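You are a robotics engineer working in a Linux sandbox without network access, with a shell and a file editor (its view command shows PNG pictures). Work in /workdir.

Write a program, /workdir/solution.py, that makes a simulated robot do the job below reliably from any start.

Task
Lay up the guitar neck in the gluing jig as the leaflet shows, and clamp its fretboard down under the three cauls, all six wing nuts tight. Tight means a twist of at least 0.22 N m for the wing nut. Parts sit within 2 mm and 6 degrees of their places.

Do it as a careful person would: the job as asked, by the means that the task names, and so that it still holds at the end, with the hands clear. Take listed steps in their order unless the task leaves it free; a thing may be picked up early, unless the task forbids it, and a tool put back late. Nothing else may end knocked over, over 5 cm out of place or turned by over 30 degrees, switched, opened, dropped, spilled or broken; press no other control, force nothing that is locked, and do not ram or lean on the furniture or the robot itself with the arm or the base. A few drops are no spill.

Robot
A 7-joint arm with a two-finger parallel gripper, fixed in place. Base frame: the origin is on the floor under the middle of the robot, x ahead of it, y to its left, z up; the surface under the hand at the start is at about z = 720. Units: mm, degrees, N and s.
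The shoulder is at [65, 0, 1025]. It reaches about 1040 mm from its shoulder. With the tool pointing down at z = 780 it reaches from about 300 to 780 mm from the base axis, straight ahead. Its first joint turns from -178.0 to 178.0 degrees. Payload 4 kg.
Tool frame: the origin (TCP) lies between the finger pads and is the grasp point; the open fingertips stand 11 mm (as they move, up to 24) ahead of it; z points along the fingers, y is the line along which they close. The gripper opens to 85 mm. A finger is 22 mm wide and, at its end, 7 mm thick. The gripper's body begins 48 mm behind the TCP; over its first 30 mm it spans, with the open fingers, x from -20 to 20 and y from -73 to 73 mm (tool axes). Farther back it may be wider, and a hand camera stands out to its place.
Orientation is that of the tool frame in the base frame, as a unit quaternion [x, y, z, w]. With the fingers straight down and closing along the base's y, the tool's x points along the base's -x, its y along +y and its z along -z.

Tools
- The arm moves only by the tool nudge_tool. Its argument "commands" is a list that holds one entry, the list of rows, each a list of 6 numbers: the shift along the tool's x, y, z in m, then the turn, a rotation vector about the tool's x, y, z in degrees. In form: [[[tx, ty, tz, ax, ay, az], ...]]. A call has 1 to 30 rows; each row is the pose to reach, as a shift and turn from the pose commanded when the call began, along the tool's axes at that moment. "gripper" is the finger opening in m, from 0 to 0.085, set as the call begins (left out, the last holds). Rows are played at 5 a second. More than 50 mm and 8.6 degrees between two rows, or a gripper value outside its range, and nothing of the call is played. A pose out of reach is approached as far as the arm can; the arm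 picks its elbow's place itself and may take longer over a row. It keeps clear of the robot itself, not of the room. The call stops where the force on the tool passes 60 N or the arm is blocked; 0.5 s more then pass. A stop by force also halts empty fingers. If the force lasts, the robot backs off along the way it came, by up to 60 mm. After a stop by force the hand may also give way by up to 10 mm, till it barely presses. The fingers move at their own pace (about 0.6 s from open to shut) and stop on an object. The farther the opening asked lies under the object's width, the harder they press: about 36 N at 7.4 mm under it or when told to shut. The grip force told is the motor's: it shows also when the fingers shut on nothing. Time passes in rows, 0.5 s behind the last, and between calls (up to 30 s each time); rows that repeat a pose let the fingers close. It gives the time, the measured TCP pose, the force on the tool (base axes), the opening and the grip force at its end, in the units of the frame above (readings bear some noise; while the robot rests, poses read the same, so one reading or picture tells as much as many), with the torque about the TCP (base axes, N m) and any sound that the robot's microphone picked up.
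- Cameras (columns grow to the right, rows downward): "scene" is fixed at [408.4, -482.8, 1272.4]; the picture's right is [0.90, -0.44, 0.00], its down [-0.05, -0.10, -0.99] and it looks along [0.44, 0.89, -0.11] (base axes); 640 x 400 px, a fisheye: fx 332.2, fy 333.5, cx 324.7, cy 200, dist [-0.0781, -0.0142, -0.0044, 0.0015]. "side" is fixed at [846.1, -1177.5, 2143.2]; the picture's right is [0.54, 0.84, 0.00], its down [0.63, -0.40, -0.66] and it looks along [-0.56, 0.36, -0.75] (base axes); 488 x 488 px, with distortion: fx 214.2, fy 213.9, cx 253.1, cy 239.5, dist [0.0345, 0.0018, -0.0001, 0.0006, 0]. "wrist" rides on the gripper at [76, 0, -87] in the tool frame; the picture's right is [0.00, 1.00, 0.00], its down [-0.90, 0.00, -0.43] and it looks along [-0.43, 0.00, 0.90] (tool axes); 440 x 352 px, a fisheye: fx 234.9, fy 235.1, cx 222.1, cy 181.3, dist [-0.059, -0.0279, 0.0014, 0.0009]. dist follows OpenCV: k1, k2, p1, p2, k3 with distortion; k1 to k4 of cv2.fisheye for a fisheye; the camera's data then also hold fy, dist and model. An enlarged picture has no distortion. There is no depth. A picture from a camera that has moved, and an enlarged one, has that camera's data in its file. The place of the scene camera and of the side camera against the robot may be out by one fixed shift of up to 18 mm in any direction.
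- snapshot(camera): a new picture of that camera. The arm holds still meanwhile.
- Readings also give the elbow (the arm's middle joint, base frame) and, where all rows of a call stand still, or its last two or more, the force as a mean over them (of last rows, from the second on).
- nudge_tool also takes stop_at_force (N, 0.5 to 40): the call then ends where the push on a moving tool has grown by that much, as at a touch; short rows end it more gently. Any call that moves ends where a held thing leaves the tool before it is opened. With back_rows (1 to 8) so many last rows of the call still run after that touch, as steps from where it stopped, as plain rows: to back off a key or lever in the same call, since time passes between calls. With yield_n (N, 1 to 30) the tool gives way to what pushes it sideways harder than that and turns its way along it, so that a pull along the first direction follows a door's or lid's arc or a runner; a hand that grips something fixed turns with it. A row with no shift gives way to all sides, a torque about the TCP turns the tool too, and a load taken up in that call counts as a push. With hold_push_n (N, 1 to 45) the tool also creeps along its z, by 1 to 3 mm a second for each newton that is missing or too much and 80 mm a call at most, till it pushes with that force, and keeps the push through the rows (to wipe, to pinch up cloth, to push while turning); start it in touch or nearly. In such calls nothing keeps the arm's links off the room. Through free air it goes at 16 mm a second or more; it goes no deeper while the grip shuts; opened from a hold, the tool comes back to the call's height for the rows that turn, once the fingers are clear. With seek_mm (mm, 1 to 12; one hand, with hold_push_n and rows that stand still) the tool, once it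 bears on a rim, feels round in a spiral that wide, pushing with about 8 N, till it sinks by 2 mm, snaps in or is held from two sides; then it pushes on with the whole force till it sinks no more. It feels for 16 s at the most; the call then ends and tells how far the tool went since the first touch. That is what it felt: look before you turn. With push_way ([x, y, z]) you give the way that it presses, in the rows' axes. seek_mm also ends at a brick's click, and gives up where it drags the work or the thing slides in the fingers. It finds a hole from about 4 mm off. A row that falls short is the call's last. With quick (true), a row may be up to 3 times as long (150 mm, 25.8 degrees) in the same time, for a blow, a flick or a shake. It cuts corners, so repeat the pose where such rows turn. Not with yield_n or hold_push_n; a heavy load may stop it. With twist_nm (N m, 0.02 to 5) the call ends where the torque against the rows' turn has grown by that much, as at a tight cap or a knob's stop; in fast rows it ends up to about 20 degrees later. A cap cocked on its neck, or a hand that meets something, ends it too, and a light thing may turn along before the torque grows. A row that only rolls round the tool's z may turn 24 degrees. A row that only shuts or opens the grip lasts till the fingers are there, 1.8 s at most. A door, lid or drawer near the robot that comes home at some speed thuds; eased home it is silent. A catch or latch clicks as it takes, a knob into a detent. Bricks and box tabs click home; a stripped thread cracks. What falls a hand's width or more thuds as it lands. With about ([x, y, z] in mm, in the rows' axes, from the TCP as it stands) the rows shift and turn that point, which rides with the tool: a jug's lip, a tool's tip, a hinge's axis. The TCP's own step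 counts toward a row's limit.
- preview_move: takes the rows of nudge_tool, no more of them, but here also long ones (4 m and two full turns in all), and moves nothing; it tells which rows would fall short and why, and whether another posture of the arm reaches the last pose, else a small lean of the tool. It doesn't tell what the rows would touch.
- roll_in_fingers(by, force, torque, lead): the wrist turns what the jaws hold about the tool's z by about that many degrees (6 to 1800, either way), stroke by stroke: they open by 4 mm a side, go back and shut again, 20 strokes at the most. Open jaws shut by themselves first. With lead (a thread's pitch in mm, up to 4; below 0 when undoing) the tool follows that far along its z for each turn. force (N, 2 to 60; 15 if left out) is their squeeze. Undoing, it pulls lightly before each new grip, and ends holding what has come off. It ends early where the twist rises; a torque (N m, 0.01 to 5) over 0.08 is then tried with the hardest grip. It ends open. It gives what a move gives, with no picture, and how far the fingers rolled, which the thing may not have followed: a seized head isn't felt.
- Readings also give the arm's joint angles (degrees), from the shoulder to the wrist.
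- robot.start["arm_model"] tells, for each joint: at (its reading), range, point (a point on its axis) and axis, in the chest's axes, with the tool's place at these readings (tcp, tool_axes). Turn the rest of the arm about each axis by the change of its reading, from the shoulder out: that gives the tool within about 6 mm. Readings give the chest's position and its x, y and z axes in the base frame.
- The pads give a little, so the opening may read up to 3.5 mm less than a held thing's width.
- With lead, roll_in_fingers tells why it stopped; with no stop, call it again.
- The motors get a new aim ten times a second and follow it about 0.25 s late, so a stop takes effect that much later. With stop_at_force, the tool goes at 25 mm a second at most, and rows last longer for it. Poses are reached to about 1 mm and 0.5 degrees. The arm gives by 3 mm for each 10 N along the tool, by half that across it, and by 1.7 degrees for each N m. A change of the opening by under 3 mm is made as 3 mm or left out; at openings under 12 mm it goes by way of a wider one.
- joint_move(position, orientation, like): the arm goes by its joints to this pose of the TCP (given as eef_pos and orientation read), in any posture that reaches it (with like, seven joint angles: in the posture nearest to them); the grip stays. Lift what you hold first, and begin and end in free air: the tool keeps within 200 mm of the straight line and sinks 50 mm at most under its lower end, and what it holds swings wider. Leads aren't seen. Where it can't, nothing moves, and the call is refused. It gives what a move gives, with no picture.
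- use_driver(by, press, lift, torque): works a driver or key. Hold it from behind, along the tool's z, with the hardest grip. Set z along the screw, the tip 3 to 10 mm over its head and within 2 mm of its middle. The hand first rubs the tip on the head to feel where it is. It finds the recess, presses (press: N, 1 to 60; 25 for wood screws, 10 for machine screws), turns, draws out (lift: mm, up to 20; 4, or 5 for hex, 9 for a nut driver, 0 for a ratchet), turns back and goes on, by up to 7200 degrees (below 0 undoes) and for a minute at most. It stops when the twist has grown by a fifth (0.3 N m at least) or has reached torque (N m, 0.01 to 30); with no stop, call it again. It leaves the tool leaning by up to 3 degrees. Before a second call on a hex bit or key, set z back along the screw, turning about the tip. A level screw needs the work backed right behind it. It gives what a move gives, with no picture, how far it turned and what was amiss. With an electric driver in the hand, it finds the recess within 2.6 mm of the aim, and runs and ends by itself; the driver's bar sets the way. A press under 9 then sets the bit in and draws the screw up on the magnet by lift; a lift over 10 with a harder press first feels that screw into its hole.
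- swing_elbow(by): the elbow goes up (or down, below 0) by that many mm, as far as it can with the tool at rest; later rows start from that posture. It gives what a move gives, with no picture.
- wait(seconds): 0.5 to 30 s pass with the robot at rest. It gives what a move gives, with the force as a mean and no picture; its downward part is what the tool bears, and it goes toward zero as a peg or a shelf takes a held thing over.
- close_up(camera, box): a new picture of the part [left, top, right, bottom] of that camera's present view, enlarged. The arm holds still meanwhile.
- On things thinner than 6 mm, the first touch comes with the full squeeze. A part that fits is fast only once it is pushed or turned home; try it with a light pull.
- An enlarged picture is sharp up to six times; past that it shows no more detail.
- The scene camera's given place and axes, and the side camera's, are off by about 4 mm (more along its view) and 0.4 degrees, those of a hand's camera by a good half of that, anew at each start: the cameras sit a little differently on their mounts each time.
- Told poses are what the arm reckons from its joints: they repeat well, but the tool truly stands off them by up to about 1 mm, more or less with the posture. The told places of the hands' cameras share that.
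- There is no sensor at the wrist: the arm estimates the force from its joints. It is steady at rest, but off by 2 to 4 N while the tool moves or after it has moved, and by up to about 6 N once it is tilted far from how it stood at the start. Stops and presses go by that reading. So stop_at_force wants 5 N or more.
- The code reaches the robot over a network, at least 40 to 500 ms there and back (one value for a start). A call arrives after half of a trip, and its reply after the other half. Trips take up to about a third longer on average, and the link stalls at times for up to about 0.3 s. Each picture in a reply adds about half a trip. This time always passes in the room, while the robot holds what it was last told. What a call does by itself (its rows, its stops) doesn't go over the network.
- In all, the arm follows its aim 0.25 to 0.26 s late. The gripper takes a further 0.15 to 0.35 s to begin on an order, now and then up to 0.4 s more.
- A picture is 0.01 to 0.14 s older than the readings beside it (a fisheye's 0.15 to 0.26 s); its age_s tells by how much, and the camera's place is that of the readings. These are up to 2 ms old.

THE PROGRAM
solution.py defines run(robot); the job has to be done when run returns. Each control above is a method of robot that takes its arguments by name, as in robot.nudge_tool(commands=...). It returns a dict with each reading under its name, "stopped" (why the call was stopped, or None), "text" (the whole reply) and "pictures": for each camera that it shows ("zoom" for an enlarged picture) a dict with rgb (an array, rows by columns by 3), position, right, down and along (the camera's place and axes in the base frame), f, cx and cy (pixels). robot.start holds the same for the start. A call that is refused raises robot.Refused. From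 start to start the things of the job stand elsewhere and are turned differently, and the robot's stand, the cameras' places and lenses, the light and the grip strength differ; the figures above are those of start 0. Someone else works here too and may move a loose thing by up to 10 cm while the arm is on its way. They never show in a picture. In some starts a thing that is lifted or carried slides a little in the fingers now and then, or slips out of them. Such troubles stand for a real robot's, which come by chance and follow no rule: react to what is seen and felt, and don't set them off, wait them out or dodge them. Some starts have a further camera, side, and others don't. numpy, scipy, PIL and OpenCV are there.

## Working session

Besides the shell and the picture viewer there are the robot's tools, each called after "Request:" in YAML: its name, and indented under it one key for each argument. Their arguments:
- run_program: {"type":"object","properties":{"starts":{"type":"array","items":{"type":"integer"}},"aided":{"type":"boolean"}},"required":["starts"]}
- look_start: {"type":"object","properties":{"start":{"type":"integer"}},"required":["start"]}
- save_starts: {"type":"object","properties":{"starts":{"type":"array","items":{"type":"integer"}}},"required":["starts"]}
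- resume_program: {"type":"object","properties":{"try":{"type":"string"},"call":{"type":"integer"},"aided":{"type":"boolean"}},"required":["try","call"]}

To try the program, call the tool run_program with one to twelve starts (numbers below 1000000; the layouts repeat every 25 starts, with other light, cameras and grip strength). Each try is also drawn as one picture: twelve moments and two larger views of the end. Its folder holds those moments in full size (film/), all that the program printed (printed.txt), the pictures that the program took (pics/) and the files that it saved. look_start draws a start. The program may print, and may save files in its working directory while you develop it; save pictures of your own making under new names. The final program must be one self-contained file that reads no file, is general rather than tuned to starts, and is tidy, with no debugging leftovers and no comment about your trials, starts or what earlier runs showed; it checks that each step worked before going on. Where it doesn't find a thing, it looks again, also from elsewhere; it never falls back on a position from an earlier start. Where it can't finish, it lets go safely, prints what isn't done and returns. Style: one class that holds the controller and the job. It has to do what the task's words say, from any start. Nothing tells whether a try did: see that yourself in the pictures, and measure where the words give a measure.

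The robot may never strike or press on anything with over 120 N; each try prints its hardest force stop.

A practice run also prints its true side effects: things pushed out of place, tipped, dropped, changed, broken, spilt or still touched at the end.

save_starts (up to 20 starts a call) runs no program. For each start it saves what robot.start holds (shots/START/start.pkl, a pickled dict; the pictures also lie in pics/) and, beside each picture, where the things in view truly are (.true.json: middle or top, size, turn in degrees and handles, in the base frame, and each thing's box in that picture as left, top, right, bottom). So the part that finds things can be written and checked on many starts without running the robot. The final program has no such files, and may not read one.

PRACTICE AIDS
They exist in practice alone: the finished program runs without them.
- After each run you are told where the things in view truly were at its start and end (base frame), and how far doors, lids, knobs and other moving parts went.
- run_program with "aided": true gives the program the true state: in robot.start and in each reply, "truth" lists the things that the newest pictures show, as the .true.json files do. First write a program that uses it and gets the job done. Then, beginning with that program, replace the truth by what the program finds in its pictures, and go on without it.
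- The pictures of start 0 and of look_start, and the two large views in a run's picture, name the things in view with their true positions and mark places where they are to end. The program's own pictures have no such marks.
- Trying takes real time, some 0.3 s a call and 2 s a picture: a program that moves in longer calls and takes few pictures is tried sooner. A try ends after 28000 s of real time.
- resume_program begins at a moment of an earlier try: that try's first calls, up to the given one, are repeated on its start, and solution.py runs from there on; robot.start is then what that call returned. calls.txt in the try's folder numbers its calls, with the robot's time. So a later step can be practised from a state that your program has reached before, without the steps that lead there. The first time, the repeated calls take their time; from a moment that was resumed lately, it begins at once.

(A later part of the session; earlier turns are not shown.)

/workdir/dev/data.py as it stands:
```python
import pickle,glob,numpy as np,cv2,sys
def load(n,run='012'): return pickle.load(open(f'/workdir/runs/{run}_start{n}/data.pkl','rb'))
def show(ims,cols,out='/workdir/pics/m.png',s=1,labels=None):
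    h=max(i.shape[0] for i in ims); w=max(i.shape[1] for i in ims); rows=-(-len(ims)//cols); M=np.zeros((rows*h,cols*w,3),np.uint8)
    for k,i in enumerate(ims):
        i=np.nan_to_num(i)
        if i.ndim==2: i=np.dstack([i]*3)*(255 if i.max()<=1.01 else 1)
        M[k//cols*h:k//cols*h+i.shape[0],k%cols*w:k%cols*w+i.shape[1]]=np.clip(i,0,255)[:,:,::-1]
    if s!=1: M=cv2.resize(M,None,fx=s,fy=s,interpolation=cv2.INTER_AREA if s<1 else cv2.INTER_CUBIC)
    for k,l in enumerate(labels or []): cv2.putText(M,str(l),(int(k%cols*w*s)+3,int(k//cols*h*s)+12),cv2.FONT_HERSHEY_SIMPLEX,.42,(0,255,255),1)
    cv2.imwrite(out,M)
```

```bash
cd /workdir && sed -n 1020,1420p solution.py
```

```text
        return found

    def fit_part(self, part, views, doubt, reaches):
        """Moves a part's pose onto its edges in pictures. Gives the share of its outline that fits."""
        sort, axes = part.kind, level_axes(part)
        pieces = shown_pieces(sort, part.pose)

        def place(change, view):
            return inverse(self.camera(view)) @ axes @ from_step(change) @ inverse(axes) @ part.pose

        sights = [(view, self.image_of(sort, view), partial(silhouette, pieces)) for view in views]
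        change, share = self.fit(sights, place, doubt, reaches)
        part.pose = axes @ from_step(change) @ inverse(axes) @ part.pose
        return share

    def overlap(self, part, views):
        """How well a part's outline parts its likeness from the surroundings, 1 at best."""
        pieces, scores = shown_pieces(part.kind, part.pose), []
        for view in views:
            image = self.image_of(part.kind, view)
            mask = filled([self.pixels(view, apply(part.pose, piece)) for piece in pieces], image.shape)
            distance = ndimage.distance_transform_edt(~mask) * self.camera(view)[2, 3] / view.picture['f']
            inside, ring = image[mask], image[(distance > 0) & (distance < 3)]
            if np.isfinite(inside).sum() > 50:
                scores.append(np.nanmean(inside) - np.nanmean(ring))
        return np.mean(scores) if scores else 0.0

    def runs_on(self, part, views):
        """Whether the colour of what looks like a part goes on beyond its ends, as that of the bench's rim does."""
        def colour(xs):
            patch = apply(level_axes(part), grid(xs, [-1, 0, 1], top_of(part) - centre(part)[2]))
            return np.array([self.from_above([view.log[..., channel] for view in views], views, patch).mean()
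                             for channel in range(3)])

        half, near = part.kind.size[0] / 2, np.arange(2, 5)
        head, tail = (abs(colour(sign * (half - near)) - colour(sign * (half + near))).max() for sign in (-1, 1))
        return np.sqrt(head * tail) < 0.11

    def find_ends(self, part, views):
        """Slides a long part's pose along its length until both its ends lie on the ends that show."""
        sort, half = part.kind, int(part.kind.size[0] / 2)
        core = grid(np.arange(-half - 40, half + 41), np.linspace(-0.3, 0.3, 5) * sort.size[1], sort.middle[2])
        images = [self.image_of(sort, view) - 0.4 for view in views]
        profile = self.from_above(images, views, apply(part.pose, core)).mean(axis=0)
        match = np.convolve(profile, np.ones(2 * half + 1), 'valid')
        part.pose = part.pose @ move(x=match.argmax() - 40)

    def shows_cork(self, caul, views):
        """Whether the middle of a caul's upper face is darker and browner than its ends."""
        images = [(light - red - yellow).astype(np.float32) for light, red, yellow in (view.tones for view in views)]
        face = caul.pose @ move(*CAUL.middle) @ move(z=8 * caul.pose[2, 2].round())
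        middle, ends = (self.from_above(images, views, apply(face, grid(xs, np.array([-8, -7, 7, 8])))).mean(axis=0)
                        for xs in (np.arange(-29, 30), np.r_[-57:-35, 36:58]))
        return np.percentile(middle, 90) < np.median(ends) - 0.15

    def ways_to_lie(self, guess):
        sort, (x, y, _), yaw = guess.kind, centre(guess), heading(level_axes(guess)[:3, 0])
        for rest in sort.rests:
            for flip in (0, 180) if sort is NUT and rest[2, 2] < 0.9 else (0,):
                pose = resting(sort, rest, x, y, yaw + flip, bottom(guess))
                yield pose
                if sort is CAUL:
                    seat = seated(SimpleNamespace(kind=sort, pose=pose), height_map(self.placed))
                    if (apart(seat, pose) > 4).any():
                        yield seat

    def settle(self, guess, views):
        """Fits a part to close pictures from each way in which it may lie, and gives the best."""
        sort, fits = guess.kind, []
        for pose in self.ways_to_lie(guess):
            part = SimpleNamespace(kind=sort, pose=pose, placed=False)
            if sort is NUT:
                self.fit_part(part, views, [4, 4, 2, 5, 3, 10], [3, 2, 1.5])
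                part.share = self.fit_part(part, views, [4, 4, 3, 10, 8, 10], [1.5, 1, 0.7, 0.6])
            else:
                self.fit_part(part, views, [8, 3, 3, 0.01, 5 if sort is CAUL else 0.01, 3],
                              [6, 4, 2] if sort.long else [5, 3, 2] if sort is CAUL else [3, 2])
                if sort.long:
                    self.find_ends(part, views)
                part.share = self.fit_part(part, views, [2, 2, 2, 0.3, 1, 1], [1.5, 1, 0.7, 0.6])
            wrong_way_up = sort is CAUL and abs(pose[2, 2]) > 0.5 and self.shows_cork(part, views) != (pose[2, 2] < 0)
            part.score = 0 if wrong_way_up else self.overlap(part, views)
            fits.append(part)
        return max(fits, key=lambda part: part.score + part.share)

    def survey(self, shift=0.0):
        """Looks over the whole bench for the parts that are still loose."""
        places = [(x + shift, y) for y, way in ((-10, 1), (-200, -1)) for x in (290, 10, -250, -510)[::way]]
        views = [self.look((x, y, 10), 310, 330, side=90) for x, y in places]
        if self.bench_colour is None:
            self.bench_colour = np.median(np.vstack([view.log[self.bare_bench(view)][::7] for view in views]), axis=0)
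        self.parts, self.doubtful, self.surveyed = self.placed, [], True
        for sort in KINDS:
            wanted = sort.count - sum(part.kind is sort for part in self.placed)
            if wanted:
                found = self.spot(sort, views, (-660, 460, -340, 150), self.parts)
                self.parts += found[:wanted]
                self.doubtful += found[wanted:]

    def close_views(self, guess):
        sort, middle = guess.kind, centre(guess)
        if sort.long:
            side = self.outward(middle)
            across = side + wrap(heading(guess.pose[:3, 0]) + 90 - side, 180)
            ends = apply(guess.pose, [(sign * (sort.size[0] / 2 - 20), 0, sort.size[2]) for sign in (-1, 1)])
            reaches = np.linalg.norm((apply(self.frame, ends) - self.shoulder)[:, :2], axis=1)
            return [self.look(end, 130, 210, across, 10 + slant, slant) for end, reach in zip(ends, reaches)
                    for slant in (0, 22 if reach > 520 else -22)]
        size = sort.size[0] + 45
        return [self.look(middle, size, 170 + size / 3),
                self.look(middle, size, 170 + size / 3, self.outward(middle) + 60, 25, 25)]

    def measure(self, guess):
        """The part that lies at or near a guess, from close pictures; None if it does not show."""
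        sort, views = guess.kind, self.close_views(guess)
        known = [other for other in self.parts if other is not guess]
        part = self.settle(guess, views)
        if part.share < 0.85 and not sort.long:
            area = np.repeat(centre(guess)[:2], 2) + np.array([-1, 1, -1, 1]) * (sort.size[0] / 2 + 40)
            fits = [part] + [self.settle(other, views) for other in self.spot(sort, views, area, known)[:1]]
            part = max(fits, key=lambda fit: fit.score + fit.share)
        if part.share < 0.6 or part.score < np.interp(part.share, (0.6, 0.9), (0.4, 0.2)):
            return None
        if sort is not NUT and self.runs_on(part, views):
            return None
        if sort is ROD:
            self.face_rod(part, views)
        under = [other for other in known if top_of(other) < bottom(part) + 5]
        seat = seated(part, cv2.erode(height_map(under), np.ones((5, 5))))
        sunk = apply(seat, sort.middle)[2] - centre(part)[2]
        if sunk > 11:
            return None
        if abs(sunk) < (3 if on_jig(centre(part)) else 4 if sort in (NUT, BONE) else 8 if sort.long else 11):
            part.pose = seat
            self.fit_part(part, views, [1, 1, 0.01, 0.01, 0.01, 1], [1, 0.6])
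        self.parts = known + [part]
        return part

    def face_rod(self, rod, views):
        """Turns a rod's pose so that its brass block is at its -x end."""
        brass = []
        for sign in (-1, 1):
            beyond = apply(rod.pose, grid(sign * np.arange(204, 217), np.arange(-3, 4), ROD.middle[2]))
            images = [(view.tones[0] + view.tones[1] + view.tones[2]).astype(np.float32) for view in views]
            brass.append(self.from_above(images, views, beyond).mean())
        if brass[1] > brass[0]:
            rod.pose = rod.pose @ move(*ROD.middle) @ turn(*180 * rod.pose[2, :3].round()) @ move(*-ROD.middle)

    def locate(self, sort):
        """The loose part of a sort that lies on the jig, or else is easiest to take, measured from close by."""
        for attempt, shift in enumerate((0, 0, 45, -45)):
            if attempt or not self.surveyed:
                self.survey(shift)
            loose = [part for part in self.parts if part.kind is sort and not part.placed]
            loose.sort(key=lambda part: min([grasp.cost for grasp in self.free_grasps(part)], default=99)
                       - 50 * on_jig(apply(part.pose, sort.corners)).any())
            for guess in loose + [part for part in self.doubtful if part.kind is sort] if attempt else loose[:1]:
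                part = self.measure(guess)
                if part:
                    return part
        raise Trouble(f'no {sort.name} was found')

    # ------------------------------------------------------------------ planning

    def obstacles(self, part):
        return widened(height_map([other for other in self.parts if other is not part]))

    def working_strain(self, pose):
        """The strain at a pose that the hand comes down to from the height at which it travels."""
        return max(self.strain(pose), self.strain(move(z=TRAVEL_Z - pose[2, 3]) @ pose) - 0.04)

    def lifts(self, pose, width, opening, obstacles):
        """For each margin, how far a hand at a pose has to be raised to be clear of everything."""
        points = apply(pose, hand_points(round(width), round(opening)))
        headroom = np.clip(points[:, 2] - points[:, 2].min() - 15, 0, 5)
        return np.maximum((height_at(obstacles, points) - points[:, 2] + headroom).max(axis=1), 0)

    def free_grasps(self, part, closings=(0,)):
        """The grasps that hold and for which there is room, with the opening to come in by, the cheapest first."""
        obstacles, free = self.obstacles(part), []
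        for grasp in grasp_poses(part, closings):
            strain, options = self.working_strain(grasp.pose) + 2 * self.has_failed(grasp.pose), []
            for room, tightness in ((14, 0), (8, 0.4), (5, 1.2)) if strain <= 1 else ():
                lifts = self.lifts(grasp.pose, grasp.width, grasp.width + room, obstacles)
                for lift, index in zip(*np.unique(lifts, return_index=True)):
                    if lift < part.kind.size[2] - 2:
                        width, depth = pinch(part, move(z=lift) @ grasp.pose, grasp.width)
                        if depth > 2.1:
                            options.append((tightness + MARGIN_COSTS[index] + 2 / depth + lift / 10, room, lift, width))
                if not lifts[0]:
                    break
            if options:
                cost, room, lift, width = min(options)
                grasp.pose, grasp.opening = move(z=lift) @ grasp.pose, grasp.width + room
                grasp.square &= width > grasp.width - 2
                grasp.width, grasp.cost = width, grasp.cost + cost + strain ** 2
                free.append(grasp)
        return sorted(free, key=lambda grasp: grasp.cost)

    def plan(self, part, options, goals, slack):
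        """The cheapest of some grasps with one of some goals for the part; None if no pair will do.

        The slack is how far above its goal the part may be let go.
        """
        obstacles, best = self.obstacles(part), None
        for grasp in options:
            if best and grasp.cost >= best.cost:
                break
            poses = np.array(goals).reshape(-1, 4, 4) @ inverse(part.pose) @ grasp.pose
            for goal, pose in zip(goals, poses):
                if pose[2, 2] < -0.45 and (strain := self.working_strain(pose)) <= 1:
                    lifts = self.lifts(pose, grasp.width, grasp.width + 9, obstacles)
                    cost = np.where(lifts <= slack + 0.1, MARGIN_COSTS + lifts / 10, np.inf).min()
                    cost += grasp.cost + strain ** 2 + 1 + pose[2, 2] + 5 * (1 - goal[2, 2]) * (goal[2, 2] > 0.8)
                    if cost < (best.cost if best else np.inf):
                        way = self.way(grasp.pose, pose, 45.0)
                        cost += len(way) / 50
                        if cost < (best.cost if best else np.inf) and max(map(self.strain, way)) < 1.05:
                            best = SimpleNamespace(grasp=grasp, goal=goal, cost=cost)
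        return best

    def plan_upright(self, part):
        """A plan that stands a part on a spare place.

        A wing nut or the bone nut rights itself from a small tilt. An overturned caul is tipped over an edge,
        onto its next face. A bar that lies flat is pinched by a rolled hand: a strip swings upright between
        the pads, the rod is rolled on.
        """
        sort, rests = part.kind, [np.eye(4)]
        square = [grasp for grasp in self.free_grasps(part, (0, 90) if sort is BONE else (0,)) if grasp.square]
        if sort is NUT and not upright(part):
            rests += [turn(y=20), turn(y=30)]
        if sort is BONE and not upright(part):
            rests = [turn(x=half + sign * 18) for half in (0, 180) for sign in (-1, 1)]
        if sort is CAUL and not upright(part):
            roll = heading(part.pose[2, [2, 1]])
            rests = [turn(x=roll - np.sign(roll) * (60 if abs(roll) > 135 else 54))]
        if sort.long and not upright(part):
            square = [grasp for grasp in square if abs(grasp.pose[2, 1]) > 0.5]
            rests = [turn(x=half + sign * (50 if sort is STRIP else 22)) for half in (0, 180) for sign in (-1, 1)]
        places = [pose for rest in rests for pose in self.spare_places(part, rest)]
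        return self.plan(part, square, places, 1.5 if sort is BONE else 5.0)

    def plan_aside(self, part, limit):
        """A plan that stands a part on a spare place. Where that costs more than a limit, it is only laid there."""
        sort, plan = part.kind, self.plan_upright(part)
        if plan and plan.cost < limit:
            return plan
        options = self.free_grasps(part, range(0, 180, 15) if sort in (NUT, BONE) else (0,))
        as_it_lies = turn(*to_step(inverse(level_axes(part)) @ part.pose)[3:])
        rest = ON_WING_TIPS if sort is NUT and not upright(part) else as_it_lies
        home, places, costs = part.pose, self.spare_places(part, rest)[:24], []
        for part.pose in places:
            onward = self.plan_upright(part)
            costs.append(onward.cost if onward else 99)
        part.pose = home
        if plan and plan.cost < min(costs, default=99) + 1:
            return plan
        places = [pose for pose, cost in zip(places, costs) if cost < min(costs) + 0.7]
        shifted = [resting(sort, as_it_lies, *apply(pose, sort.middle)[:2], heading((pose @ inverse(rest))[:3, 0]), 0)
                   for pose in places if not sort.long]
        for grasps, goals in (([grasp for grasp in options if grasp.square], places), (options, shifted)):
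            other = self.plan(part, grasps, goals, 4.0)
            if other and (not plan or other.cost + 1.5 < plan.cost):
                return other
        return plan or self.plan(part, options, self.spare_places(part, as_it_lies), 4.0)

    def spare_places(self, part, rest):
        """Free places within easy reach, as poses in a given rest: on the bench, or on the rack for a long part."""
        heights, poses = self.obstacles(part)[0], []
        places, floor = product((-75, -125, -25), (-170, -130, -190), range(0, 360, 30)), 0
        if part.kind.long:
            rack = [(-147.5, 0), (-113.5, 0), (-154, 0), (-178, -10.5), (-178, 10.5)]
            places, floor = [(-75, y, yaw + flip) for y, yaw in rack for flip in (0, 180)], RACK_TOP + 1.5
        for x, y, yaw in places:
            pose = resting(part.kind, rest, x, y, yaw, floor)
            if height_at(heights, apply(pose, part.kind.skin * (1 if floor else [1.3, 1.3, 1]))).max() <= floor:
                poses.append(pose)
        return poses

    def pushes(self, part, step, others, everything):
        """Ways to push a part by a step with the shut fingertips: each a cost, a start and an end."""
        middle = np.r_[centre(part)[:2], bottom(part) + 2]
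        for side, lean in product(range(0, 360, 30), (0, 15)):
            poses = [fingertip_pose(middle + step * share, side, lean) for share in np.arange(6, -13, -1) / 10]
            lifts = np.maximum.accumulate([self.lifts(pose, 0, 0, others)[2] for pose in poses])
            for pose, lift in zip(poses[8:], lifts[8:]):
                start, over, end = (move(z=lift) @ stop for stop in (pose, poses[6], poses[0]))
                if not self.lifts(start, 0, 0, everything)[2]:
                    if (purchase := self.lifts(over, 0, 0, everything)[3]) > 3:
                        yield 15 / purchase, start, end
                    break

    def drags(self, part, step, others):
        """Ways to drag a part by a step, with the shut fingertips pressed on its top."""
        skin = apply(part.pose, part.kind.skin)
        peaks = skin[skin[:, 2] > top_of(part) - 0.5]
        for side, lean in product(range(0, 360, 30), (0, 15)):
            centred = fingertip_pose(peaks.mean(axis=0) - (0, 0, 1.8), side, lean)
            for x, y, _ in search(4.5, 0 if lean else 9):
                start = move(x, y) @ centred
                under = (abs(apply(inverse(start), peaks)[:, :2]) < (10, 6.5)).all(axis=1)
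                way = (move(*step * share) @ start for share in np.linspace(0, 0.8, 7))
                if under.sum() > 3 and not any(self.lifts(pose, 0, 0, others)[2] for pose in way):
                    yield 3 + np.hypot(x, y) / 9 + lean / 30, start, move(*step * 0.8) @ start
                    break

    def plan_push(self, part):
        """The poses between which the shut fingertips push or drag a part into the open; None if there is no way."""
        heights = height_map([other for other in self.parts if other is not part])
        others, everything = widened(heights), self.obstacles(None)
        room = cv2.blur(np.minimum(ndimage.distance_transform_edt(heights < bottom(part) + 3), 45), (61, 61))
        skin, plans = apply(part.pose, part.kind.skin), []
        for step in np.c_[circle(0, 0, 45, 24), np.zeros(24)]:
            swept = skin + step * np.linspace(0.1, 1, 9)[:, None, None]
            rubs = np.mean(height_at(heights, swept) > skin[:, 2] + 1)
            topples = (part.kind is BONE) * abs(step @ part.pose[:3, 1]) / 45
            hindrance = 40 * rubs + 4 * topples - height_at(room, centre(part) + step) / 10
            if on_bench(centre(part) + step, -45) and rubs < 0.25:
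                for cost, start, end in [*self.pushes(part, step, others, everything), *self.drags(part, step, others)]:
                    if (strain := max(map(self.working_strain, (start, end)))) <= 1:
                        plans.append((cost + hindrance + strain + 3 * self.has_failed(start), start, end))
        return min(plans, key=lambda plan: plan[0])[1:] if plans else None
    # ------------------------------------------------------------------ handling parts

    def lower(self, goal, pace=8.0, guard=18.0):
        """Moves the hand to a goal at which it may press lightly. Gives how far short of it the hand stays."""
        self.line(goal, pace, rest=2, touching=True, stop_at_force=guard)
        return self.tool[2, 3] - goal[2, 3]

    def rise(self, height):
        goal = move(z=height) @ self.aim
        if self.line(goal, 12.0) and ('left the tool' not in self.reply['stopped'] or self.line(goal, 12.0)):
            raise Trouble('the hand was held back as it rose')

    def feel(self, x, y, height, depth=4.0, drag=0.0):
        """The height at which the shut fingertips touch, at a place where about a height is expected.

        With a drag, they then move that far along the jig while they press.
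        """
        poses = [fingertip_pose((x, y, height), side, lean) for lean in (0, 10, 20, 30)
                 for side in ((90, -90) if not lean else (self.outward((x, y)), 90))]
        pose = min(poses, key=lambda pose: max(self.working_strain(pose), 0.8))
        self.travel(move(z=16) @ pose, gripper=0.0)
        self.lower(move(z=-depth) @ pose, 4.0)
        touched = apply(self.tool, FINGERTIPS)[:, 2].min()
        if drag:
            self.line(move(x=drag) @ self.aim, 2.0, touching=True, stop_at_force=15)
        self.rise(20)
        return touched

    def holds(self):
        sort, width = self.held.part.kind, self.held.width
        narrowest = min(width, sort.size[1]) if sort.long else width
        return max(narrowest - 4.5, 0.7) < self.gap < width + 2

    def take(self, part, grasp):
        """Takes a part by a grasp, after a last look at it, and lifts it."""
        sort, grip = part.kind, inverse(grasp.pose) @ part.pose
        back = grasp.pose[2, :3] * [32, 0, 32]
        self.travel(grasp.pose @ move(*back), gripper=grasp.opening / 1000)
        target = apply(grasp.pose, (0, 0, 20)) if sort.long else centre(part)
        view = self.shoot(target, min(sort.size[0], 100) + 35)
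        share = self.fit_part(part, [view], [1, 1, 0.01, 0.01, 0.01, 0.3 if sort.long else 1], [2, 1, 0.6])
        if share < (0.4 if sort is NUT else 0.68):
            raise self.failure(grasp.pose, f'the {sort.name} is no longer where it was')
        pose = part.pose @ inverse(grip)
        if sort is NUT and not upright(part):
            if self.lower(move(z=-2.5) @ pose, 6.0) > 5:
                raise self.failure(pose, f'the fingers did not get down beside the {sort.name}')
            pose = move(z=self.tool[2, 3] - pose[2, 3] + 0.3) @ pose
            self.play([pose] * 2, touching=True)
        elif self.line(pose, 8.0, rest=2, stop_at_force=12) or abs(self.tool[2, 3] - pose[2, 3]) > 1.5:
            raise self.failure(pose, f'the fingers did not get down beside the {sort.name}')
        self.set_fingers(max(grasp.width - 10, 0) if grasp.square else 0)
        shift = inverse(self.tool)[:3, :3] @ (pose[:3, 3] - self.tool[:3, 3])
        self.held = SimpleNamespace(part=part, grip=move(shift[0], 0, shift[2]) @ grip, home=pose,
                                    width=grasp.width if grasp.square else max(self.gap, 2))
        if not self.holds() or np.linalg.norm(shift) > 6:
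            self.held = None
            raise self.failure(pose, f'the fingers did not shut on the {sort.name}')
        self.astray = True
        self.rise(25)
        if self.tool[2, 3] < pose[2, 3] + 18:
            self.held = None
            raise self.failure(pose, f'the {sort.name} is caught')

    def carry(self, pose):
        """Brings the part in the hand to a pose."""
        self.travel(pose @ inverse(self.held.grip))
        if not self.holds():
            raise Trouble(f'the {self.held.part.kind.name} has slipped out')

    def let_go(self, pose):
        """Opens the hand on a part that now has a pose, and goes up."""
        self.held.part.pose = pose
        sideways = abs(self.aim[2, 1]) > 0.5
        self.set_fingers(min(self.gap + (4 if sideways else 12), 85))
        self.held = None
        if sideways:
            self.line(self.aim @ move(z=-20), 3.0)
```

```bash
cd /workdir && sed -n 1420,1810p solution.py
```

```text
            self.line(self.aim @ move(z=-20), 3.0)
        self.rise(35)

    def set_down(self, pose):
        self.carry(move(z=20) @ pose)
        self.lower(move(z=-2.5) @ pose @ inverse(self.held.grip), 3.0)
        self.play([move(z=self.tool[2, 3] - self.aim[2, 3]) @ self.aim] * 2, touching=True)
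        self.let_go(pose)

    def press_flat(self, nut):
        """Presses down both wings of a rolled nut, till it lies on their tips. Tells whether there was room."""
        obstacles, along = self.obstacles(nut), heading(nut.pose[:3, 1])
        for lean, side in product((0, 20, -20, 30, -30), (90, -90)):
            x, y, _ = apply(nut.pose, (0, 0, 16 if lean else 25))
            pose = fingertip_pose((x, y, bottom(nut) + 2.5), along + side, lean)
            if self.working_strain(pose) <= 1 and not self.lifts(pose, FORK, FORK, obstacles)[2]:
                self.travel(move(z=30) @ pose, gripper=FORK / 1000)
                self.lower(pose, 4.0)
                self.rise(25)
                return True
        return False

    def clear_out(self, part, limit):
        """Brings a part that lies badly to where it lies better. One that is hard to take is pushed into the open."""
        plan = self.plan_aside(part, limit)
        push = not part.kind.long and (not plan or plan.grasp.cost > 5) and self.plan_push(part)
        if push:
            start, end = push
            self.travel(move(z=25) @ start, gripper=0.0)
            self.failed.append(start)
            if self.lower(start, 4.0, 10.0) < 2.8 and not self.line(end, 4.0, touching=True, stop_at_force=15):
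                part.pose = move(*0.6 * (end - start)[:3, 3]) @ part.pose
            self.rise(25)
        elif plan:
            self.take(part, plan.grasp)
            self.set_down(plan.goal)
        else:
            raise Trouble(f'the hand has no room to take the {part.kind.name}')

    def fetch(self, sort, goals, slack=0.0):
        """Takes a part of a sort in such a way that it can go to one of the goals, and gives that goal.

        A part that lies badly for that is first stood on a spare place, or else just moved there.
        """
        part, pressed = self.locate(sort), False
        for moved in range(7):
            if upright(part):
                options = [grasp for grasp in self.free_grasps(part)
                           if grasp.square and not grasp.closing and not (sort is NUT and grasp.offset)]
                plan = self.plan(part, options, goals, slack)
                if plan and (plan.cost < 4.5 or moved):
                    self.take(part, plan.grasp)
                    return plan.goal
            pressed = sort is NUT and rolled(part) and not pressed and self.press_flat(part)
            if not pressed:
                self.clear_out(part, 4.5 + moved)
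            part = self.measure(part) or self.locate(sort)
        raise Trouble(f'the {sort.name} does not come to lie well')

    # ------------------------------------------------------------------ the steps of the job

    def press_part(self, poses):
        """Plays poses of the part in the hand, which may touch. Gives the pose at which it ends."""
        rows = [pose @ inverse(self.held.grip) for pose in poses + poses[-1:]]
        if self.run_rows(rows, touching=True, stop_at_force=25):
            raise Trouble(f'the {self.held.part.kind.name} met something')
        return self.tool @ self.held.grip

    def finish(self, goal):
        """Lets go of a part in its place, and gives the part."""
        part = self.held.part
        part.placed, self.astray = True, False
        self.let_go(goal)
        return part

    def left_at(self, sort, goal):
        """The part that an earlier try has laid at a goal, or that has slipped from the fingers into it."""
        if not self.surveyed:
            self.survey()
        for part in self.parts if self.astray else self.placed:
            along, across, _ = abs(apply(inverse(goal), centre(part)) - sort.middle)
            askew = abs(wrap(heading((inverse(goal) @ part.pose)[:3, 0]), 180))
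            if part.kind is sort and along < sort.size[0] / 30 + 4 and across < 5 and askew < 12:
                part.pose, part.placed, self.astray = goal, True, False
                return part
        return None

    def reject(self, part):
        part.placed = False
        raise Trouble(f'the {part.kind.name} does not sit in its place')

    def check_top(self, part, places, top):
        """Feels whether a part's top is as low as it should be."""
        for x, y in places:
            height = self.feel(x, y, top)
            if abs(height - top) > 1.3:
                self.reject(part)

    def lay_bar(self, sort, x, y):
        """Lays a bar in its channel. Where one end has stayed on the neck's top, the fingertips stroke it home."""
        seat = move(x, y, NECK_TOP - sort.size[2])
        bar = self.left_at(sort, seat) or self.dip_into_channel(sort, seat)
        for _ in range(3):
            head, middle, heel = (self.feel(x + along, y, NECK_TOP) - NECK_TOP for along in (-175, 0, 175))
            if max(head, middle, heel) < 1.3:
                return
            if min(head, heel) > 2.5:
                break
            way = np.sign(head - heel)
            self.feel(x - 175 * way, y, NECK_TOP + max(head, heel), drag=12 * way)
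        self.reject(bar)

    def dip_into_channel(self, sort, seat):
        """Dips a bar's heel end into its channel, slides it to the channel's end and lays it down."""
        goal = self.fetch(sort, [seat] if sort is ROD else [seat, seat @ turn(z=180)], sort.bite + 1)
        heel = seat @ move(x=sort.size[0] / 2)
        lever = heel[0, 3] - apply(goal @ inverse(self.held.grip), (0, 0, 20))[0]
        shares = np.linspace(0, 1, 27)

        def dipped(along, across, up, pitch=3.0, yaw=0.0):
            return move(along, across, up) @ heel @ turn(y=pitch, z=yaw) @ inverse(heel) @ goal

        def find_end(up):
            """Where the heel end is held back as it slides along; None if it jams early or meets nothing."""
            for along in (4, 8):
                reached = self.press_part([dipped(step, 0, up) for step in np.arange(along - 8, along + 1, 2)])
                end = (reached @ inverse(dipped(0, 0, up)) @ heel)[0, 3] - heel[0, 3]
                if end < -2.5:
                    break
                if along - end > 1.5:
                    return end
            self.press_part([dipped(step, 0, up) for step in (4, -1, -6)])
            return None

        self.carry(dipped(-6, 0, 13))
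        for sway, up in ((1.5, 4), (3.0, 0), (3.0, -4)):
            self.press_part([dipped(-6, sway * np.sin(3 * np.pi * share), up + 4 - 4 * share) for share in shares])
            if (end := find_end(up)) is not None:
                break
        else:
            raise Trouble(f'the {sort.name} did not find its channel')
        bite = sort.size[2] - apply(inverse(self.held.grip), FINGERTIPS)[:, 2].min()
        last = np.degrees((bite + 0.3 - (up - 1)) / lever)
        self.press_part([dipped(end - 1.2, 0, up - min(3 * share, 1), 3 + (last - 3) * share,
                                0.2 * np.sin(4 * np.pi * share)) for share in shares])
        if self.tool[2, 3] - self.aim[2, 3] > 2.2:
            raise Trouble(f'the {sort.name} did not go down into its channel')
        return self.finish(goal)

    def work_in(self, goal, entry, end, offsets):
        """Lowers the part in the hand through an entry to an end, both heights over its goal.

        Where it rests on the entry, it tries the next of some offsets: x, y and a turn about z.
        """
        for x, y, yaw in offsets:
            pose = move(x, y) @ goal @ turn(z=yaw)
            height = self.press_part([move(z=entry + up) @ pose for up in (1.5, 1.5, -1, -3.5)])[2, 3] - goal[2, 3]
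            if height < entry - 2:
                self.lower(move(z=end - 3) @ pose @ inverse(self.held.grip), 3.0, 12)
                height = (self.tool @ self.held.grip)[2, 3] - goal[2, 3]
                if height < end + max(1.2, (entry - end) / 4):
                    return
            self.line(move(z=entry + 1.5) @ pose @ inverse(self.held.grip), 5.0, rest=0, touching=True)
        raise Trouble(f'the {self.held.part.kind.name} does not go into its place')

    def put_in(self, sort, goals, entry, end, offsets):
        """Fetches a part and works it into its place, at any of some goals, unless it is there already."""
        part = self.left_at(sort, goals[0])
        if not part:
            goal = self.fetch(sort, goals, 2.5 * end)
            self.carry(move(z=entry + 9) @ goal)
            self.work_in(goal, entry, end, offsets)
            part = self.finish(goal)
        return part

    def lay_board(self):
        board = self.put_in(BOARD, [move(7.95, 0, NECK_TOP)], 4, 0, search(1.1, 2.4, 0.3))
        self.check_top(board, [(-195, 0), (210, 0)], BOARD_TOP)

    def stand_bone(self):
        goals = [move(-224.8, 0, 36.5) @ turn(z=yaw) for yaw in (90, -90)]
        bone = self.put_in(BONE, goals, 9.5, 2, [(x, 0, 0) for x in (0, -0.7, 0.7, -1.4, 1.4, -2.1, 2.1)])
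        self.check_top(bone, [(-227, 0)], 48.7)
        self.square_up(bone)

    def check_bone(self):
        """The bone nut stands loose, and a part that falls may knock it aside: looks, and sets it right if so."""
        for bone in [part for part in self.placed if part.kind is BONE]:
            views, seen = [self.look(centre(bone), 110, 210)], SimpleNamespace(kind=BONE, pose=bone.pose)
            self.find_ends(seen, views)
            share = self.fit_part(seen, views, [1, 1, 0.01, 0.01, 0.01, 1], [2, 1, 0.6])
            if share > 0.7 and (apart(seen.pose, bone.pose) < (1.7, 4)).all():
                return
        self.stand_bone()

    def square_up(self, bone):
        """Brings the bone nut's ends flush with the fretboard's sides, by shutting the fingers on both."""
        place = (centre(bone)[0] - 2, 0, HEAD_TOP + 1.3 - tip_length(0) + tip_length(44))
        poses = [fingertip_pose(place, side, lean) for lean in (0, 10, -10, 20, -20) for side in (0, 180)]
        pose = min(poses, key=lambda pose: max(self.working_strain(pose), 0.8))
        self.travel(move(z=20) @ pose, gripper=0.068)
        if self.lower(pose, guard=10.0) < 1.5:
            self.set_fingers(41)
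        flush = abs(self.gap - 44) < 1.5 and abs(self.tool[2, 3] - pose[2, 3]) < 2
        self.set_fingers(self.gap + 10)
        self.rise(25)
        if not flush:
            self.reject(bone)

    def lay_caul(self, x):
        goals = [move(x, 0, BOARD_TOP) @ turn(z=yaw) for yaw in (90, -90)]
        caul = self.put_in(CAUL, goals, STUD_TOP - BOARD_TOP, 0, search(1.8, 4, 2.0))
        self.check_top(caul, [(x, 0)], CAUL_TOP)

    # ------------------------------------------------------------------ the wing nuts

    def nut_on(self, stud):
        return next((part for part in self.placed if part.kind is NUT and np.allclose(part.pose[:2, 3], stud)), None)

    def over_stud(self, stud, height, opening):
        """The hand on a stud's axis, leaning as far as its reach asks, with the fingertips' middle at a height."""
        for lean in range(0, 33, 2):
            pose = tool_pose((*stud, height + 5), self.outward(stud), lean) @ move(z=5 - tip_length(opening))
            if self.working_strain(pose) < 0.93:
                break
        return pose

    def wing_roll(self, nut):
        """The hand's roll at which a nut's wings lie between the fingers, with the most room to turn on."""
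        roll = self.outward(nut.pose[:2, 3]) - heading(nut.pose[:3, 1])
        return (roll + ROLL_LIMIT) % 180 - ROLL_LIMIT

    def straddle(self, nut):
        """Sets the fingers astride a nut's wings. Gives the hand's pose without its roll, and that roll."""
        stud = nut.pose[:2, 3]
        base = self.over_stud(stud, nut.pose[2, 3] + 2, FORK)
        droop = np.hypot(11, FORK / 2 + 7.5) * np.linalg.norm(base[:2, 2])
        base = self.over_stud(stud, max(nut.pose[2, 3] + 2, CAUL_TOP + 2.5 + droop), FORK)
        over = move(z=nut.pose[2, 3] + 24 + droop - apply(base, (0, 0, tip_length(FORK)))[2]) @ base
        for _ in range(3):
            roll = self.wing_roll(nut)
            if np.linalg.norm((self.aim - base)[:3, 3]) < 5 and abs(self.gap - FORK) < 10:
                last = to_step(inverse(base) @ self.aim)[5] - 8
                swing = [over @ turn(z=angle) for angle in np.linspace(last, roll, int(abs(last - roll) / 22) + 2)]
                poses = path(self.aim, base @ turn(z=last)) + path(base @ turn(z=last), swing[0], 14) + swing
            else:
                self.travel(over @ turn(z=roll), gripper=FORK / 1000)
                poses = [over @ turn(z=roll)]
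            self.run_rows(poses + path(poses[-1], base @ turn(z=roll), 8) + [base @ turn(z=roll)], gripper=FORK / 1000)
            if np.linalg.norm((self.tool - base)[:3, 3]) < 3:
                return base, roll
            self.rise(25)
            nut.pose = nut.pose @ turn(z=60)
        raise Trouble('the fingers did not get astride a wing nut')

    def stroke(self, nut, angle, twist, pace):
        """Turns a nut on by an angle at most. Gives how far it went, and whether the twist ended the stroke."""
        base, first = self.straddle(nut)
        last = min(first + fork_play(FORK) + angle, ROLL_LIMIT)
        rolls = np.r_[np.linspace(first, last, min(int((last - first) / pace) + 2, 29))[1:], last]
        stopped = self.play([base @ turn(z=roll) for roll in rolls], touching=True, twist_nm=twist)
        reached = to_step(inverse(base) @ self.tool)
        turned = reached[5] - first - fork_play(self.gap)
        nut.pose = move(z=-turned * PITCH / 360) @ nut.pose @ turn(z=-turned)
        if np.linalg.norm(reached[:3]) > 8:
            raise Trouble('the fingers slid off a wing nut')
        return turned, stopped and 'torque' in self.reply['stopped']

    def leave_nut(self):
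        self.line(self.aim @ turn(z=-8), touching=True)
        self.rise(25)

    def run_down(self, nut, angle):
        """Turns a nut by an angle, or until it seats."""
        while angle > 5:
            turned, seated = self.stroke(nut, angle, RUNNING_TWIST, 22.0)
            angle = 0 if seated else angle - max(turned, 10)
        self.leave_nut()

    def feel_nut(self, nut):
        """The height of a nut's foot, from a touch on the tops of its wings."""
        stud, roll = nut.pose[:2, 3], wrap(self.wing_roll(nut) + 90, 180)
        pose = self.over_stud(stud, nut.pose[2, 3] + 20, 23) @ turn(z=roll)
        self.travel(move(z=16) @ pose, gripper=0.023)
        self.lower(move(z=-4) @ pose, 4.0)
        tips = self.tool @ move(z=tip_length(23))
        peaks = apply(nut.pose, [(0, -15.4, 0), (0, 15.4, 0)])[:, :2]
        touched = tips[2, 3] - ((peaks - tips[:2, 3]) @ tips[:2, 2] / tips[2, 2]).max()
        missed = self.tool[2, 3] - self.aim[2, 3] < 1.2
        self.rise(20)
        return None if missed else touched - 20

    def fit_nut(self, stud):
        """Sets a wing nut on a stud and runs it down to just over the caul."""
        nut = self.nut_on(stud)
        if not nut:
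            goal = self.fetch(NUT, [move(*stud, THREAD_TOP) @ turn(z=yaw) for yaw in range(0, 360, 15)])
            self.carry(move(z=16) @ goal)
            self.work_in(goal, STUD_TOP - THREAD_TOP, 0, search(1.4, 4))
            nut = self.finish(goal)
        angle = max(nut.pose[2, 3] - CAUL_TOP - 2, 0) / PITCH * 360
        self.run_down(nut, angle + (90 - self.wing_roll(nut) - angle) % 180)
        height = self.feel_nut(nut)
        if height is None:
            nut.placed = False
            raise Trouble('the wing nut is not on its stud')
        nut.pose[2, 3] = height
        if height > CAUL_TOP + 4:
            raise Trouble('the wing nut has not run down its thread')
        self.run_down(nut, (height - CAUL_TOP - 0.3) / PITCH * 360)

    def tighten(self, x):
        """Tightens a caul's two nuts by turns, until neither gives any more."""
        nuts = [self.nut_on((x, y)) for y in (-STUD_Y, STUD_Y)]
        firm = 0
        for nut in nuts * 12:
            turned, stopped = self.stroke(nut, 100, TIGHT_TWIST, 6.0)
            self.leave_nut()
            firm = firm + 1 if stopped and turned < 15 else 0
            if firm == 2 and max(abs(nut.pose[2, 3] - CAUL_TOP) for nut in nuts) < 1.8:
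                return
        raise Trouble('a wing nut does not get tight on its caul')

    # ------------------------------------------------------------------ the whole job

    def measure_up(self):
        self.mount_error = np.eye(4)
        self.find_jig()
        self.measure_jig()

    def steps(self):
        """The leaflet's steps, in their order."""
        steps = [('finding the jig', self.measure_up), ('the truss rod', self.lay_bar, ROD, 5.7, 0)]
        steps += [('a carbon strip', self.lay_bar, STRIP, 10, y) for y in (14, -14)]
        steps += [('the fretboard', self.lay_board), ('the bone nut', self.stand_bone)]
        steps += [('a caul', self.lay_caul, x) for x in CAUL_X]
        for x in CAUL_X:
            steps += [('a wing nut', self.fit_nut, (x, y)) for y in (STUD_Y, -STUD_Y)]
            steps += [('tightening a pair of wing nuts', self.tighten, x)]
        steps += [('checking a pair of wing nuts', self.tighten, x) for x in CAUL_X]
        return steps + [('checking the bone nut', self.check_bone)]

    def put_back(self):
        """Sets the part in the hand down where it came from, or failing that, right under the hand."""
        try:
            self.rise(40)
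            self.set_down(self.held.home @ self.held.grip)
        except Trouble:
            if self.held:
                self.lower(move(z=-self.aim[2, 3]) @ self.aim, guard=10.0)

    def get_clear(self):
        """Empties the hand and raises it."""
        if self.held and self.holds():
            self.put_back()
        self.held = None
        if self.tool[2, 3] < TRAVEL_Z - 10:
            self.set_fingers(min(self.gap + 10, 85))
            self.line(move(z=40) @ self.aim, 12.0)

    def attempt(self, step, *arguments):
        """Tries a step until it works. Tells whether it did."""
        self.failed = []
        for attempt in range(ATTEMPTS):
            try:
                if attempt:
                    self.get_clear()
                step(*arguments)
                return True
            except (Trouble, self.robot.Refused) as trouble:
                print(f'Trouble: {trouble}.')
                self.surveyed = False
        return False

    def withdraw(self):
        self.get_clear()
        self.travel(self.lookout(self.outward((0, 0))), gripper=0.085)

    def work(self):
        steps = self.steps()
        while steps and self.attempt(*steps[0][1:]):
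            steps.pop(0)
        self.attempt(self.withdraw)
        if steps:
            print('Not done: ' + ', '.join(name for name, *_ in steps) + '.')
        else:
            print('The neck is laid up, and all six wing nuts are tight.')


def run(robot):
    NeckJob(robot).work()
```

```bash
cd /workdir && grep -n -E "close_up|snapshot" runs/060_start150/calls.txt | awk '{print $1,$2,$3,$4}' | sed -n 1,200p | tr '\n' ';' | cut -c1-6000; echo; head -5 runs/060_start150/calls.txt; cat dev/pics.py; cat dev/t37.py; cat dev/t52.py; cat dev/off.py
```

```text
2:2 4.4 s snapshot;4:4 9.5 s close_up;6:6 12.5 s close_up;8:8 16.2 s close_up;10:10 19.6 s close_up;12:12 23.7 s close_up;15:15 32.1 s close_up;17:17 36.4 s close_up;19:19 40.6 s close_up;21:21 47.2 s close_up;29:29 65.2 s close_up;31:31 68.2 s close_up;33:33 71.0 s close_up;35:35 73.9 s close_up;37:37 76.5 s close_up;39:39 79.3 s close_up;41:41 82.1 s close_up;43:43 85.1 s close_up;45:45 106.7 s close_up;47:47 109.1 s close_up;49:49 112.4 s close_up;51:51 114.8 s close_up;53:53 120.4 s close_up;73:73 169.4 s close_up;75:75 174.0 s close_up;78:78 179.5 s close_up;80:80 181.8 s close_up;82:82 187.2 s close_up;102:102 235.8 s close_up;104:104 239.8 s close_up;107:107 245.9 s close_up;109:109 248.2 s close_up;111:111 253.9 s close_up;131:131 302.8 s close_up;133:133 305.2 s close_up;135:135 308.8 s close_up;136:136 309.1 s close_up;138:138 311.1 s close_up;140:140 316.2 s close_up;156:156 349.3 s close_up;158:158 352.5 s close_up;159:159 352.8 s close_up;160:160 353.1 s close_up;161:161 353.3 s close_up;163:163 356.8 s close_up;165:165 359.8 s close_up;167:167 362.6 s close_up;169:169 365.4 s close_up;171:171 368.0 s close_up;173:173 370.8 s close_up;175:175 373.6 s close_up;177:177 376.6 s close_up;178:178 376.9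 s close_up;180:180 386.2 s close_up;182:182 389.6 s close_up;184:184 393.6 s close_up;185:185 393.8 s close_up;186:186 394.1 s close_up;188:188 397.4 s close_up;189:189 397.6 s close_up;191:191 401.6 s close_up;193:193 405.0 s close_up;195:195 408.9 s close_up;197:197 412.3 s close_up;199:199 416.2 s close_up;201:201 419.2 s close_up;203:203 422.0 s close_up;205:205 424.8 s close_up;207:207 427.8 s close_up;209:209 430.6 s close_up;211:211 433.4 s close_up;213:213 436.4 s close_up;214:214 436.6 s close_up;215:215 436.9 s close_up;216:216 437.2 s close_up;218:218 447.0 s close_up;220:220 450.4 s close_up;222:222 454.4 s close_up;223:223 454.7 s close_up;224:224 455.0 s close_up;225:225 455.3 s close_up;227:227 458.7 s close_up;228:228 458.9 s close_up;230:230 463.1 s close_up;232:232 466.5 s close_up;234:234 471.0 s close_up;236:236 474.4 s close_up;237:237 474.7 s close_up;238:238 475.0 s close_up;240:240 478.5 s close_up;242:242 481.5 s close_up;244:244 484.3 s close_up;246:246 487.1 s close_up;248:248 489.7 s close_up;250:250 493.0 s close_up;252:252 495.8 s close_up;254:254 498.7 s close_up;255:255 499.0 s close_up;257:257 509.2 s close_up;259:259 512.7 s close_up;261:261 516.4 s close_up;263:263 519.7 s close_up;265:265 523.2 s close_up;267:267 526.6 s close_up;269:269 530.4 s close_up;271:271 533.8 s close_up;275:275 540.7 s close_up;277:277 543.7 s close_up;279:279 546.5 s close_up;281:281 549.2 s close_up;283:283 551.9 s close_up;285:285 555.1 s close_up;287:287 557.9 s close_up;289:289 560.9 s close_up;290:290 561.1 s close_up;291:291 561.4 s close_up;292:292 561.7 s close_up;294:294 571.9 s close_up;296:296 575.3 s close_up;298:298 579.5 s close_up;300:300 582.4 s close_up;302:302 585.2 s close_up;304:304 588.0 s close_up;306:306 590.6 s close_up;308:308 593.8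 s close_up;310:310 596.6 s close_up;312:312 599.6 s close_up;313:313 599.9 s close_up;314:314 600.2 s close_up;316:316 609.5 s close_up;317:317 609.8 s close_up;319:319 613.0 s close_up;320:320 613.2 s close_up;321:321 613.5 s close_up;322:322 613.8 s close_up;324:324 617.7 s close_up;326:326 621.1 s close_up;328:328 625.0 s close_up;330:330 628.4 s close_up;332:332 631.9 s close_up;334:334 635.3 s close_up;336:336 639.8 s close_up;338:338 642.8 s close_up;340:340 645.6 s close_up;342:342 648.4 s close_up;344:344 651.4 s close_up;346:346 654.2 s close_up;348:348 657.0 s close_up;350:350 660.0 s close_up;352:352 669.5 s close_up;354:354 672.6 s close_up;356:356 676.3 s close_up;358:358 679.7 s close_up;360:360 684.4 s close_up;361:361 684.6 s close_up;362:362 684.9 s close_up;363:363 685.2 s close_up;365:365 688.6 s close_up;366:366 688.9 s close_up;367:367 689.2 s close_up;368:368 689.4 s close_up;370:370 694.0 s close_up;372:372 697.4 s close_up;374:374 701.9 s close_up;376:376 704.9 s close_up;378:378 707.7 s close_up;380:380 710.5 s close_up;382:382 713.1 s close_up;384:384 716.3 s close_up;386:386 719.1 s close_up;388:388 722.3 s close_up;390:390 732.2 s close_up;392:392 735.6 s close_up;394:394 739.3 s close_up;396:396 742.7 s close_up;398:398 746.1 s close_up;400:400 749.5 s close_up;402:402 753.2 s close_up;404:404 756.6 s close_up;408:408 763.5 s close_up;410:410 766.5 s close_up;412:412 769.3 s close_up;414:414 772.1 s close_up;416:416 774.7 s close_up;418:418 777.9 s close_up;420:420 780.7 s close_up;422:422 783.8 s close_up;424:424 792.8 s close_up;425:425 793.1 s close_up;426:426 793.4 s close_up;427:427 793.7 s close_up;429:429 796.9 s close_up;430:430 797.2 s close_up;432:432 800.7 s close_up;434:434 803.7 s close_up;436:436 806.6 s close_up;438:438 809.4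 s close_up;440:440 812.0 s close_up;442:442 815.5 s close_up;444:444 818.4 s close_up;

1 4.3 s nudge_tool
2 4.4 s snapshot
3 9.3 s nudge_tool
4 9.5 s close_up
5 12.3 s nudge_tool
import sys,cv2,glob,numpy as np
run=sys.argv[1]; ims=[]; S=int(sys.argv[2])
for c in sys.argv[3:]:
    f=glob.glob(f'/workdir/runs/{run}/pics/{int(c):03d}_*.png')[0]; im=cv2.resize(cv2.imread(f),(S,S),interpolation=cv2.INTER_AREA); cv2.putText(im,c,(5,25),0,0.8,(0,0,255),2); ims.append(im)
k=min(len(ims),1500//S)
while len(ims)%k: ims.append(ims[0]*0)
cv2.imwrite('/tmp/a.png',np.vstack([np.hstack(ims[i:i+k]) for i in range(0,len(ims),k)]))
from off import *
R=Rec(sys.argv[1]); calls=list(map(int,sys.argv[2:])); ims=[]
for i in R.of('view'):
    if i['call'] in calls:
        v=R.view(i['id']); im=cv2.resize(v.picture['rgb'],(300,300),interpolation=cv2.INTER_AREA); cv2.putText(im,str(i['call']),(5,25),0,0.8,(255,0,0),2); ims.append(im)
while len(ims)>5 and len(ims)%5: ims.append(ims[0]*0)
cv2.imwrite('/tmp/a.png',np.vstack([np.hstack(ims[k:k+5]) for k in range(0,len(ims),5)])[...,::-1])
# re-run the first survey's spot on recorded views with the present code
from off import *
import os
from multiprocessing import Pool
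TN={'truss rod':ROD,'carbon strip':STRIP,'slotted fretboard':BOARD,'bone nut':BONE,'cork-faced caul':CAUL,'wing nut':NUT}
def one(run):
    R=Rec(run); S=R.of('spot')
    if not S: return run,'none'
    i=S[0]; j=R.at(i); V=[R.view(k) for k in i['views']]; j.parts=[]; out=[]
    T=[]
    for k in i['views']:
        for t in R.V[k]['truth']:
            c=apply(inverse(j.frame),t['centre'])
            if t['name'] in TN and not any(np.linalg.norm(c-u[1])<1 for u in T): T.append((TN[t['name']],c))
    for sort in KINDS:
        F=j.spot(sort,V,(-660,460,-340,150),j.parts); j.parts+=F[:sort.count]
        ok=[min([np.linalg.norm((centre(p)-c)[:2]) for s,c in T if s is sort],default=99)<(20 if sort.long else 9) for p in F]
        good=[round(float(p.score),2) for p,o in zip(F,ok) if o]; bad=[round(float(p.score),2) for p,o in zip(F,ok) if not o]
        out.append(f"{sort.name[:4]} {min(good,default=0)}/{max(bad,default=0)}"+('' if sum(ok[:sort.count])==sort.count else ' !!!'))
    return run,' | '.join(out)
PRE=sys.argv[1].split(',')
runs=sorted(r for r in os.listdir('/workdir/runs') if r[:3] in PRE and os.path.exists(f'/workdir/runs/{r}/rec.pkl'))
with Pool(2) as P:
    for r in P.imap(one,runs): print(*r)
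import sys,pickle,glob; sys.path.insert(0,'/workdir/dev')
for f in sorted(glob.glob('/workdir/src/*.py')): exec(compile(open(f).read() if False else '', f, 'exec'))
exec(compile(''.join(open(f).read() for f in sorted(glob.glob('/workdir/src/*.py'))),'/tmp/all.py','exec'))
open('/tmp/all.py','w').write(''.join(open(f).read() for f in sorted(glob.glob('/workdir/src/*.py'))))
from data import load, show
from lay import truth, frame
np.set_printoptions(precision=2,suppress=True,linewidth=170)
def mkjob(n):
    return NeckJob(SimpleNamespace(start=pickle.load(open(f'/workdir/shots/{n%25}/start.pkl','rb'))))
def draw(job,view,P,im=None,col=(255,0,0),z=2):
    im=cv2.resize(view.picture['rgb'],None,fx=z,fy=z,interpolation=cv2.INTER_CUBIC) if im is None else im
    for u,v in job.pixels(view,P):
        if abs(u)<2000 and abs(v)<2000: cv2.circle(im,(int(round((u+.5)*z-.5)),int(round((v+.5)*z-.5))),1 if z>1 else 0,col,-1)
    return im
NAME={'truss rod':ROD,'carbon strip':STRIP,'slotted fretboard':BOARD,'bone nut':BONE,'cork-faced caul':CAUL,'wing nut':NUT}
def bench_col(j,V): j.bench_colour=np.median(np.vstack([v.log[j.bare_bench(v)][::7] for v in V]),axis=0)

BYNAME={k.name:k for k in KINDS}
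class Rec:
    def __init__(s,run):
        s.dir=f'/workdir/runs/{run}'; s.n=int(s.dir.split('start')[1]); s.items=[]; f=open(s.dir+'/rec.pkl','rb')
        while True:
            try: s.items.append(pickle.load(f))
            except Exception: break
        s.V={i['id']:i for i in s.items if i['what']=='view'}; s.j=mkjob(s.n); s.j.mount=move(75.5,-.4,-86.8)@move(*-s.j.mount[:3,3])@s.j.mount
    def at(s,i): s.j.frame,s.j.mount_error,s.j.bench_colour=i['frame'],i['err'],i['bench']; return s.j
    def view(s,k):
        i=s.V[k]; p=dict(i['picture']); p['rgb']=cv2.imdecode(p['rgb'],1); s.j.gap=i['gap']; return s.j.as_view(p)
    def of(s,what,kind=None): return [i for i in s.items if i['what']==what and (kind is None or i.get('kind','').startswith(kind))]
def outline(j,v,p,z=1):
    P=silhouette(shown_pieces(p.kind,p.pose),v,inverse(j.camera(v))@p.pose); return draw(j,v,apply(p.pose,P[:,0]),z=z)
def from_state(run,n=None):
    d=f'/workdir/runs/{run}'; st=int(run.split('start')[1])
    ns=sorted(int(f.split('state')[-1][:-4]) for f in glob.glob(d+'/state*.pkl')); n=n or ns[-1]
    S=pickle.load(open(f'{d}/state{n}.pkl','rb')); j=mkjob(st); vars(j).update(S[0])
    j.parts=[SimpleNamespace(**dict(p,kind=BYNAME[p['kind']])) for p in S[1]]; return j
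```

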